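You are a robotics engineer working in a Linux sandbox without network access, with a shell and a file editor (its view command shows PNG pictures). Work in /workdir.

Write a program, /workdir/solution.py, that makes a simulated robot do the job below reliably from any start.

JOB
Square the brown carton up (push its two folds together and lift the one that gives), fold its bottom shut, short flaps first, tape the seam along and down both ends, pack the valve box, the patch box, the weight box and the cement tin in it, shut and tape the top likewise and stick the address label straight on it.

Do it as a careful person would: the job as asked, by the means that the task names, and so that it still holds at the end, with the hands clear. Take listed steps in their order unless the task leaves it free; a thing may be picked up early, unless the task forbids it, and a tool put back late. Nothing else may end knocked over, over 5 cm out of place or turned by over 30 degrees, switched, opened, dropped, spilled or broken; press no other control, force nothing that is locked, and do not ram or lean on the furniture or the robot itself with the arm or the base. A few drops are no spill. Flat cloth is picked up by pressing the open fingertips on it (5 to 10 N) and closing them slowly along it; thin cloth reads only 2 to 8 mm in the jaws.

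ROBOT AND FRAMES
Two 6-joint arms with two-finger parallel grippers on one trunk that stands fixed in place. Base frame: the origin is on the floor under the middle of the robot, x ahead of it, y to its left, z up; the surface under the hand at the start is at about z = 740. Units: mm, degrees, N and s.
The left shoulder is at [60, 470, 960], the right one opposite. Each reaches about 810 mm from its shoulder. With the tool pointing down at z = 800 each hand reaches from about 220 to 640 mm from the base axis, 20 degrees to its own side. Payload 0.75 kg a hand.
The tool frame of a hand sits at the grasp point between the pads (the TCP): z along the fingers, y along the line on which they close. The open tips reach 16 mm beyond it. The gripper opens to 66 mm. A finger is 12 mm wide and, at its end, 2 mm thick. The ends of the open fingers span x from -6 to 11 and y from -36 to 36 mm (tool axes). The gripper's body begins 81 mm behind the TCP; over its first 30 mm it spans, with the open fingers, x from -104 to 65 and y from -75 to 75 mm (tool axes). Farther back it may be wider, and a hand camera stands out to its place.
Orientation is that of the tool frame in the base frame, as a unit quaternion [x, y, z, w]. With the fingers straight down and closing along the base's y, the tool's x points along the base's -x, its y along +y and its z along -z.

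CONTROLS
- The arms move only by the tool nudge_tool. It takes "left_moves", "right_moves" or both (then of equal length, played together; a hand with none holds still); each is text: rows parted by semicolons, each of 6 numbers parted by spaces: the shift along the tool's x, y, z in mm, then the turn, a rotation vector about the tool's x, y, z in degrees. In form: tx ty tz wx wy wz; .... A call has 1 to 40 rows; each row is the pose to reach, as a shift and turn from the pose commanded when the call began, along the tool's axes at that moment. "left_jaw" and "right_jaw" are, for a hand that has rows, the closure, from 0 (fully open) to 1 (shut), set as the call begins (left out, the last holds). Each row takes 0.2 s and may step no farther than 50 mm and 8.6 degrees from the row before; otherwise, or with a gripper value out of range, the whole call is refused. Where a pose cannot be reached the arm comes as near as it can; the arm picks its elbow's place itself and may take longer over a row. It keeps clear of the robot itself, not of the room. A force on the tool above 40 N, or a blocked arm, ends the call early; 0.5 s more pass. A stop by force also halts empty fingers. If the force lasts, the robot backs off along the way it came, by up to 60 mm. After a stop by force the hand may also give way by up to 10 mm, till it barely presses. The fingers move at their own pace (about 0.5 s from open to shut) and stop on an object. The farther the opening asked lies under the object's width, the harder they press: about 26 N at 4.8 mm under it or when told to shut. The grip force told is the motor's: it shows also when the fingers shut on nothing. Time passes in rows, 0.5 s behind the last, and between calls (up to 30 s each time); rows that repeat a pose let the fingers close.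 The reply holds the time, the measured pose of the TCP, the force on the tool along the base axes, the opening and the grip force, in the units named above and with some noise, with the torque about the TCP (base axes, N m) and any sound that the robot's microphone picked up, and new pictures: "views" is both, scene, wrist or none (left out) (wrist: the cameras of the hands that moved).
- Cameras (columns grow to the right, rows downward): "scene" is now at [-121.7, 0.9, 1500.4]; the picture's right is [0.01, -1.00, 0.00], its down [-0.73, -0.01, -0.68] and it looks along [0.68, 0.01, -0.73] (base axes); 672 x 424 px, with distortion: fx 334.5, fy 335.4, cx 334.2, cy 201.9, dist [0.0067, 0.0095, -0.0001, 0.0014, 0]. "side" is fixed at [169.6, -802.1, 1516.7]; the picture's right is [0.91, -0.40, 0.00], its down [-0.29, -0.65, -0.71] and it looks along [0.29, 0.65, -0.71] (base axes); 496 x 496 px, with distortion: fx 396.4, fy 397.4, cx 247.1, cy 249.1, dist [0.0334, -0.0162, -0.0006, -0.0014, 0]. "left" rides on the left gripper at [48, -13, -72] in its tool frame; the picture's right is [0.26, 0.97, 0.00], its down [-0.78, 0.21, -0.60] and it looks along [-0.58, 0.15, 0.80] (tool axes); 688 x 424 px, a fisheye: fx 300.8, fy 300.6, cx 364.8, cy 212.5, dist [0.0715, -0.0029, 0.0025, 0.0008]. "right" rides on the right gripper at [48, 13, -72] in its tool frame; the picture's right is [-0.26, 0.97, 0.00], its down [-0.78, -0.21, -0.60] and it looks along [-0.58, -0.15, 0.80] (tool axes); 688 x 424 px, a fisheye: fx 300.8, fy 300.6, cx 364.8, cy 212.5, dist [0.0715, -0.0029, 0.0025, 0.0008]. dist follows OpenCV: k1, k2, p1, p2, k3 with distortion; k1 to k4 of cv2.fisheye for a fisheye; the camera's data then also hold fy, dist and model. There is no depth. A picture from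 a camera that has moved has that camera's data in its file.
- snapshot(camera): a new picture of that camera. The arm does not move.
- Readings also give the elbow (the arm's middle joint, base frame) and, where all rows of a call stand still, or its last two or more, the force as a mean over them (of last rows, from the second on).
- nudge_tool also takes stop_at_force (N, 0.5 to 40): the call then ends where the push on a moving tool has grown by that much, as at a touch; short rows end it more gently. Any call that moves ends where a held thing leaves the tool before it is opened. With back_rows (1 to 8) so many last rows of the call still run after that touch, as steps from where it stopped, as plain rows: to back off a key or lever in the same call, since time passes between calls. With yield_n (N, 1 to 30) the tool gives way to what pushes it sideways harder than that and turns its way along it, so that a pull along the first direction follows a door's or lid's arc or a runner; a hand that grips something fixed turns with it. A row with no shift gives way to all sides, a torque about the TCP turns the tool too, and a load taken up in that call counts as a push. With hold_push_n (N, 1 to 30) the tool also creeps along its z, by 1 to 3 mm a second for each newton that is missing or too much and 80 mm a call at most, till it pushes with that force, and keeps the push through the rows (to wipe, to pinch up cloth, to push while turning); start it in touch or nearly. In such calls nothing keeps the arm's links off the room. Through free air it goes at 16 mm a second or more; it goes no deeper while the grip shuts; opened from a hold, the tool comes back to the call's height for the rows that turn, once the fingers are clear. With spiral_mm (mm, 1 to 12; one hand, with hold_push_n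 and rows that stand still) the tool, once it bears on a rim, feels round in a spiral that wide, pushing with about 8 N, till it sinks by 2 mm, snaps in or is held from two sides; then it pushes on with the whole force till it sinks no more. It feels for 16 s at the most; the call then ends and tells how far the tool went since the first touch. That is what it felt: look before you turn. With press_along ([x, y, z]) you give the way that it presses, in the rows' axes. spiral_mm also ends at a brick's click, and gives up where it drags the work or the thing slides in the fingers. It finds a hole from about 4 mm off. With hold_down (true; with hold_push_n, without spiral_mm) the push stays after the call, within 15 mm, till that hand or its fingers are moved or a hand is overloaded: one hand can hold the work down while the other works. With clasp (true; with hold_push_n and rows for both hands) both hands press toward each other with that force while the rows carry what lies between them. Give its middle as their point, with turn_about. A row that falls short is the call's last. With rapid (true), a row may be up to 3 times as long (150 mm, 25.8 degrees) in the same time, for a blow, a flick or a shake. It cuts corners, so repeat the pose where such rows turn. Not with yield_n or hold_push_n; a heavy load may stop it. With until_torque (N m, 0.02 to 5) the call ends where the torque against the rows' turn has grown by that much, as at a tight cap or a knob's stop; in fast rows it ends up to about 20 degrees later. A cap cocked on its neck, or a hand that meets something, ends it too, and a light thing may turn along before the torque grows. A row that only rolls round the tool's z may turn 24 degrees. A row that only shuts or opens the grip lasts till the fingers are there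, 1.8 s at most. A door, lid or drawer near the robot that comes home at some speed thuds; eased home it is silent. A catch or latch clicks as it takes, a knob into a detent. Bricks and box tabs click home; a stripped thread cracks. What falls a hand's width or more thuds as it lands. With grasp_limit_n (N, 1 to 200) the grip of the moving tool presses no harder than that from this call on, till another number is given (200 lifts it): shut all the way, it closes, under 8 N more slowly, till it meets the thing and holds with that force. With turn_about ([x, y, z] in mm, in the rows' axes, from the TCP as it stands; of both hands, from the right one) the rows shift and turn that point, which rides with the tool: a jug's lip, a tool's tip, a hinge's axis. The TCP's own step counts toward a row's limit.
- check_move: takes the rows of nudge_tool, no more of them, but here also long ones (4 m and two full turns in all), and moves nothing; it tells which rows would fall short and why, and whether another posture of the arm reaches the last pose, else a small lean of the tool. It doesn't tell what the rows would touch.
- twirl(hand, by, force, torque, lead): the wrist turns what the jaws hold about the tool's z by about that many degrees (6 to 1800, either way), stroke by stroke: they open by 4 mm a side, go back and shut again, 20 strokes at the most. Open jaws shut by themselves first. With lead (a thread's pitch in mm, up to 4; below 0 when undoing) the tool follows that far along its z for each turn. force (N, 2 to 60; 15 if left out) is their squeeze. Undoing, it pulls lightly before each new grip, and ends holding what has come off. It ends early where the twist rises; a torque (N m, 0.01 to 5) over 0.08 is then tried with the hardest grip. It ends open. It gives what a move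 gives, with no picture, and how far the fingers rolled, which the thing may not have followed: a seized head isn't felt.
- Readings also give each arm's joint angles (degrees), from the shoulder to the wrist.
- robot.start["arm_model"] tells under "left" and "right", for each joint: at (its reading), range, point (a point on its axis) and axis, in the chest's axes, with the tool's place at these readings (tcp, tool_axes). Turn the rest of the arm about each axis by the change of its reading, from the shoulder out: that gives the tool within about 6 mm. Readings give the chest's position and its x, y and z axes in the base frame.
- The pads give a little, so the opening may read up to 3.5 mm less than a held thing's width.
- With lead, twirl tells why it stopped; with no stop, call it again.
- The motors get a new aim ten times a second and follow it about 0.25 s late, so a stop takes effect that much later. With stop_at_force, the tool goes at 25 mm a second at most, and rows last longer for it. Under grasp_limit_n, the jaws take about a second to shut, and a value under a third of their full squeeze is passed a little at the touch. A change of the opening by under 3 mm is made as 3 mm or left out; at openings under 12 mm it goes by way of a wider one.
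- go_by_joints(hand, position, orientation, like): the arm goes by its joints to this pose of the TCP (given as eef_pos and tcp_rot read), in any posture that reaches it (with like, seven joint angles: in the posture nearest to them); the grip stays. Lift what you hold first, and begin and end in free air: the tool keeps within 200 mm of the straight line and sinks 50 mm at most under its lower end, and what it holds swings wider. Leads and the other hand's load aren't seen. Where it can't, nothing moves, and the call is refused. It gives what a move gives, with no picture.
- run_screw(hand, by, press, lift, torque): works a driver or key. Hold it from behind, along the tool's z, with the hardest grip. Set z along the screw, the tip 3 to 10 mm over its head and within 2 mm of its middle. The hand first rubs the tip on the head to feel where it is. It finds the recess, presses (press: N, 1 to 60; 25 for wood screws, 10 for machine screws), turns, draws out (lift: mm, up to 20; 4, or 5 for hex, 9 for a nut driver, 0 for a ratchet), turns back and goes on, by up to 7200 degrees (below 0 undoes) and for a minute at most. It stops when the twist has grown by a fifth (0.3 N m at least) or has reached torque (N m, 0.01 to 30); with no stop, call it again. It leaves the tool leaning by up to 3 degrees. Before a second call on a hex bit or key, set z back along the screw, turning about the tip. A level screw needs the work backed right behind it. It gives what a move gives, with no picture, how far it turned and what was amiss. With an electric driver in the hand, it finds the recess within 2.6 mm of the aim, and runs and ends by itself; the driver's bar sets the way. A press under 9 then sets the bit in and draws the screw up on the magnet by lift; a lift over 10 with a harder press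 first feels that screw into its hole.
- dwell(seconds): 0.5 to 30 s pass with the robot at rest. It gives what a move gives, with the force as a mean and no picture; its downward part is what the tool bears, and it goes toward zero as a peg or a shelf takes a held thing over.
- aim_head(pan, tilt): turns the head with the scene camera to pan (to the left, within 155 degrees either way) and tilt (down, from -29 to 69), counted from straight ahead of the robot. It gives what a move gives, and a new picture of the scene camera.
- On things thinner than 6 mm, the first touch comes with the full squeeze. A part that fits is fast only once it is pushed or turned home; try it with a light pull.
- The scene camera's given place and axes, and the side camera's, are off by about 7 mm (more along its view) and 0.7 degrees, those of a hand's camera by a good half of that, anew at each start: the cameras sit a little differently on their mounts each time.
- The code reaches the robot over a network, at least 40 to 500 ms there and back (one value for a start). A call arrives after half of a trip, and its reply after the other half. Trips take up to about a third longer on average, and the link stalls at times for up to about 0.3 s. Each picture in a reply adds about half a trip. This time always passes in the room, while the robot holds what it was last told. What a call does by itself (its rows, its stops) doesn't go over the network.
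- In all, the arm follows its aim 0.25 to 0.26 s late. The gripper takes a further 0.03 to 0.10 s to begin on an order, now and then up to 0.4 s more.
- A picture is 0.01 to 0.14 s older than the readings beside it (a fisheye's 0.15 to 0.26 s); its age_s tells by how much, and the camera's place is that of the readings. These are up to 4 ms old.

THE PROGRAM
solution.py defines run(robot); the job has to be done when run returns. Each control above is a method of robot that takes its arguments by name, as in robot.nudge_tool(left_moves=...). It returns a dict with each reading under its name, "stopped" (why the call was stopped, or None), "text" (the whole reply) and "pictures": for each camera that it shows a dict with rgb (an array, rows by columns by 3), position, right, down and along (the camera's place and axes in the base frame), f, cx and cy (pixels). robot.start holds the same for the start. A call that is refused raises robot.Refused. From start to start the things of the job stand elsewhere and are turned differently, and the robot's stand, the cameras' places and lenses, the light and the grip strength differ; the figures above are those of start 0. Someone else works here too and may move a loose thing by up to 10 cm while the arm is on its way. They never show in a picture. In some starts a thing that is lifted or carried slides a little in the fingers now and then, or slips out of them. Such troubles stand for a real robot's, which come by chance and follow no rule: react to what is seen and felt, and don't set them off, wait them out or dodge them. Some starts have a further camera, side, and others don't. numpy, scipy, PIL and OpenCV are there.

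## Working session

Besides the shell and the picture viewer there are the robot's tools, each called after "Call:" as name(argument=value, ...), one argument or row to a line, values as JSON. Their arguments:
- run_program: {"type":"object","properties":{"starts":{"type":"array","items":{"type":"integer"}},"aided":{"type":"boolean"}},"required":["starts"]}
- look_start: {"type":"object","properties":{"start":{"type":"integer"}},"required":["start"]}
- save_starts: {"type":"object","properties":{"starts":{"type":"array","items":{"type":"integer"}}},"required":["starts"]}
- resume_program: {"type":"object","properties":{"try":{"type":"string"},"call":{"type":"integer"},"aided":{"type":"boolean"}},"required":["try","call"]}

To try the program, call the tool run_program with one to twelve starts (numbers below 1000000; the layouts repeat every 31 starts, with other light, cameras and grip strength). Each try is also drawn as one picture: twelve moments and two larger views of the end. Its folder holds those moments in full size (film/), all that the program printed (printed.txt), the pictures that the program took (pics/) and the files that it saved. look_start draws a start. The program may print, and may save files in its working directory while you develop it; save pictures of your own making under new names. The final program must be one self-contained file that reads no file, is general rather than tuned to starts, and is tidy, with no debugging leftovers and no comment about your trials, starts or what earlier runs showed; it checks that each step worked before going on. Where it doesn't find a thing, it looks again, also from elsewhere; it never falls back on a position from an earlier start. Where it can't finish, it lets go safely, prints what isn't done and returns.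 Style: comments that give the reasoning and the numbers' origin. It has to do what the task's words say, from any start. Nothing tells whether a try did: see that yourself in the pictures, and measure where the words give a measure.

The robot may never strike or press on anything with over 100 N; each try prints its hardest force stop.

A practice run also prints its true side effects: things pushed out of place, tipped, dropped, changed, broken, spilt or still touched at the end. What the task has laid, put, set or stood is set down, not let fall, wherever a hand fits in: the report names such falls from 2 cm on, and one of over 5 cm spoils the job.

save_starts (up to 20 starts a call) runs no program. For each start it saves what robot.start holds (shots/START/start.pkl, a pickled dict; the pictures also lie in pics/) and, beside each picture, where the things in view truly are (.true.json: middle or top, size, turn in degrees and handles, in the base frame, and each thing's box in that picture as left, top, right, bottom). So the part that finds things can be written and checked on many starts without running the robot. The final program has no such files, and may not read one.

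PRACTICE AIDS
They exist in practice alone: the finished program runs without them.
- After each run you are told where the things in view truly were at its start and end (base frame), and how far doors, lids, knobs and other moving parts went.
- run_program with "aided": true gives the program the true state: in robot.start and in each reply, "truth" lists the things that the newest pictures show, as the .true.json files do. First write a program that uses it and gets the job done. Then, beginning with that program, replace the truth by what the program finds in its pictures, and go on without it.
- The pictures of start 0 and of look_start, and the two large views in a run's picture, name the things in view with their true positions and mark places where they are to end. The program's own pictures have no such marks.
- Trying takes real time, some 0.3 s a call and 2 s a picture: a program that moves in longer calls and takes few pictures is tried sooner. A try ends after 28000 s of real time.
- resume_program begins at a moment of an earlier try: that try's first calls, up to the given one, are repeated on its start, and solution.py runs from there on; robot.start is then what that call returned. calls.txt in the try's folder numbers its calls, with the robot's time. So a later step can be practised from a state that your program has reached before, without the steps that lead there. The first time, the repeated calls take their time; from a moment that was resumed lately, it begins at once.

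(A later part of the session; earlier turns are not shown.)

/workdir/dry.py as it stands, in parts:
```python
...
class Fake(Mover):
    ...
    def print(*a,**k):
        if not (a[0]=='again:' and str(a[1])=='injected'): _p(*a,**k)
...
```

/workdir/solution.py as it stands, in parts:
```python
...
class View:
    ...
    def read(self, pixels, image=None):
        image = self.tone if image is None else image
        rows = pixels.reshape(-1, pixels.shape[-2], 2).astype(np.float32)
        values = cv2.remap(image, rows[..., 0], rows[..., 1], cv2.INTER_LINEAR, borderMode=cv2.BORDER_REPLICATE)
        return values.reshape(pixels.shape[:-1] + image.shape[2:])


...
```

View /workdir/v/b.png

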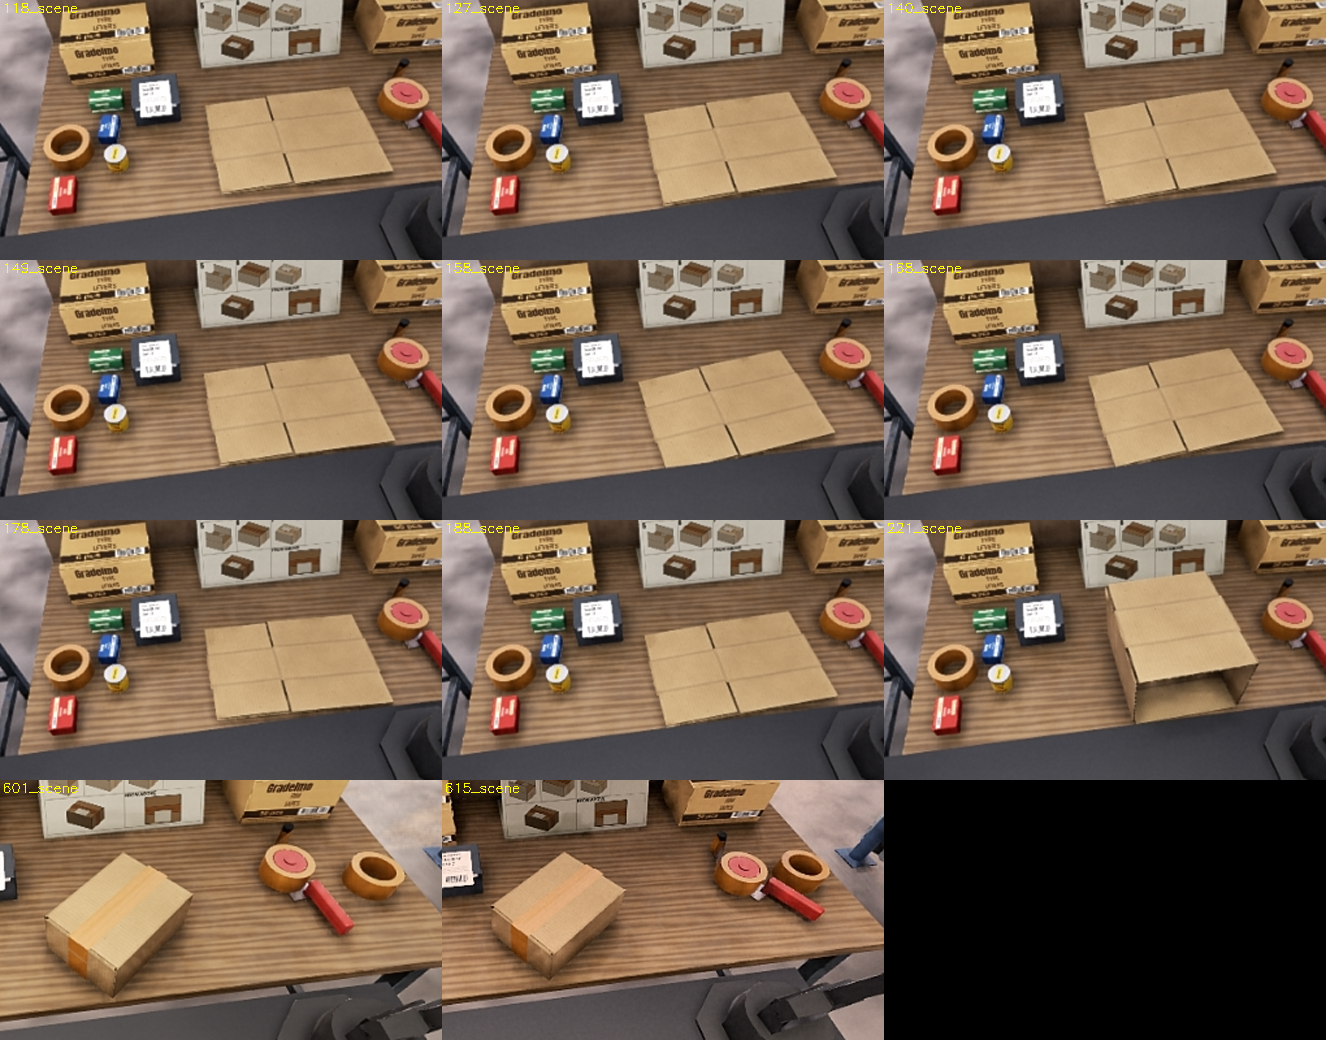

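```bash
cd /workdir; cmp solution.py final_157.py && echo "solution.py is the tested build"; python3 -c "import ast;ast.parse(open('solution.py').read());print('parses')"; tail -qn1 runs/157_start*/printed.txt runs/158_start*/printed.txt | sort | uniq -c
```

```text
solution.py is the tested build
parses
     12 Done: the carton is packed, taped and labelled.
```

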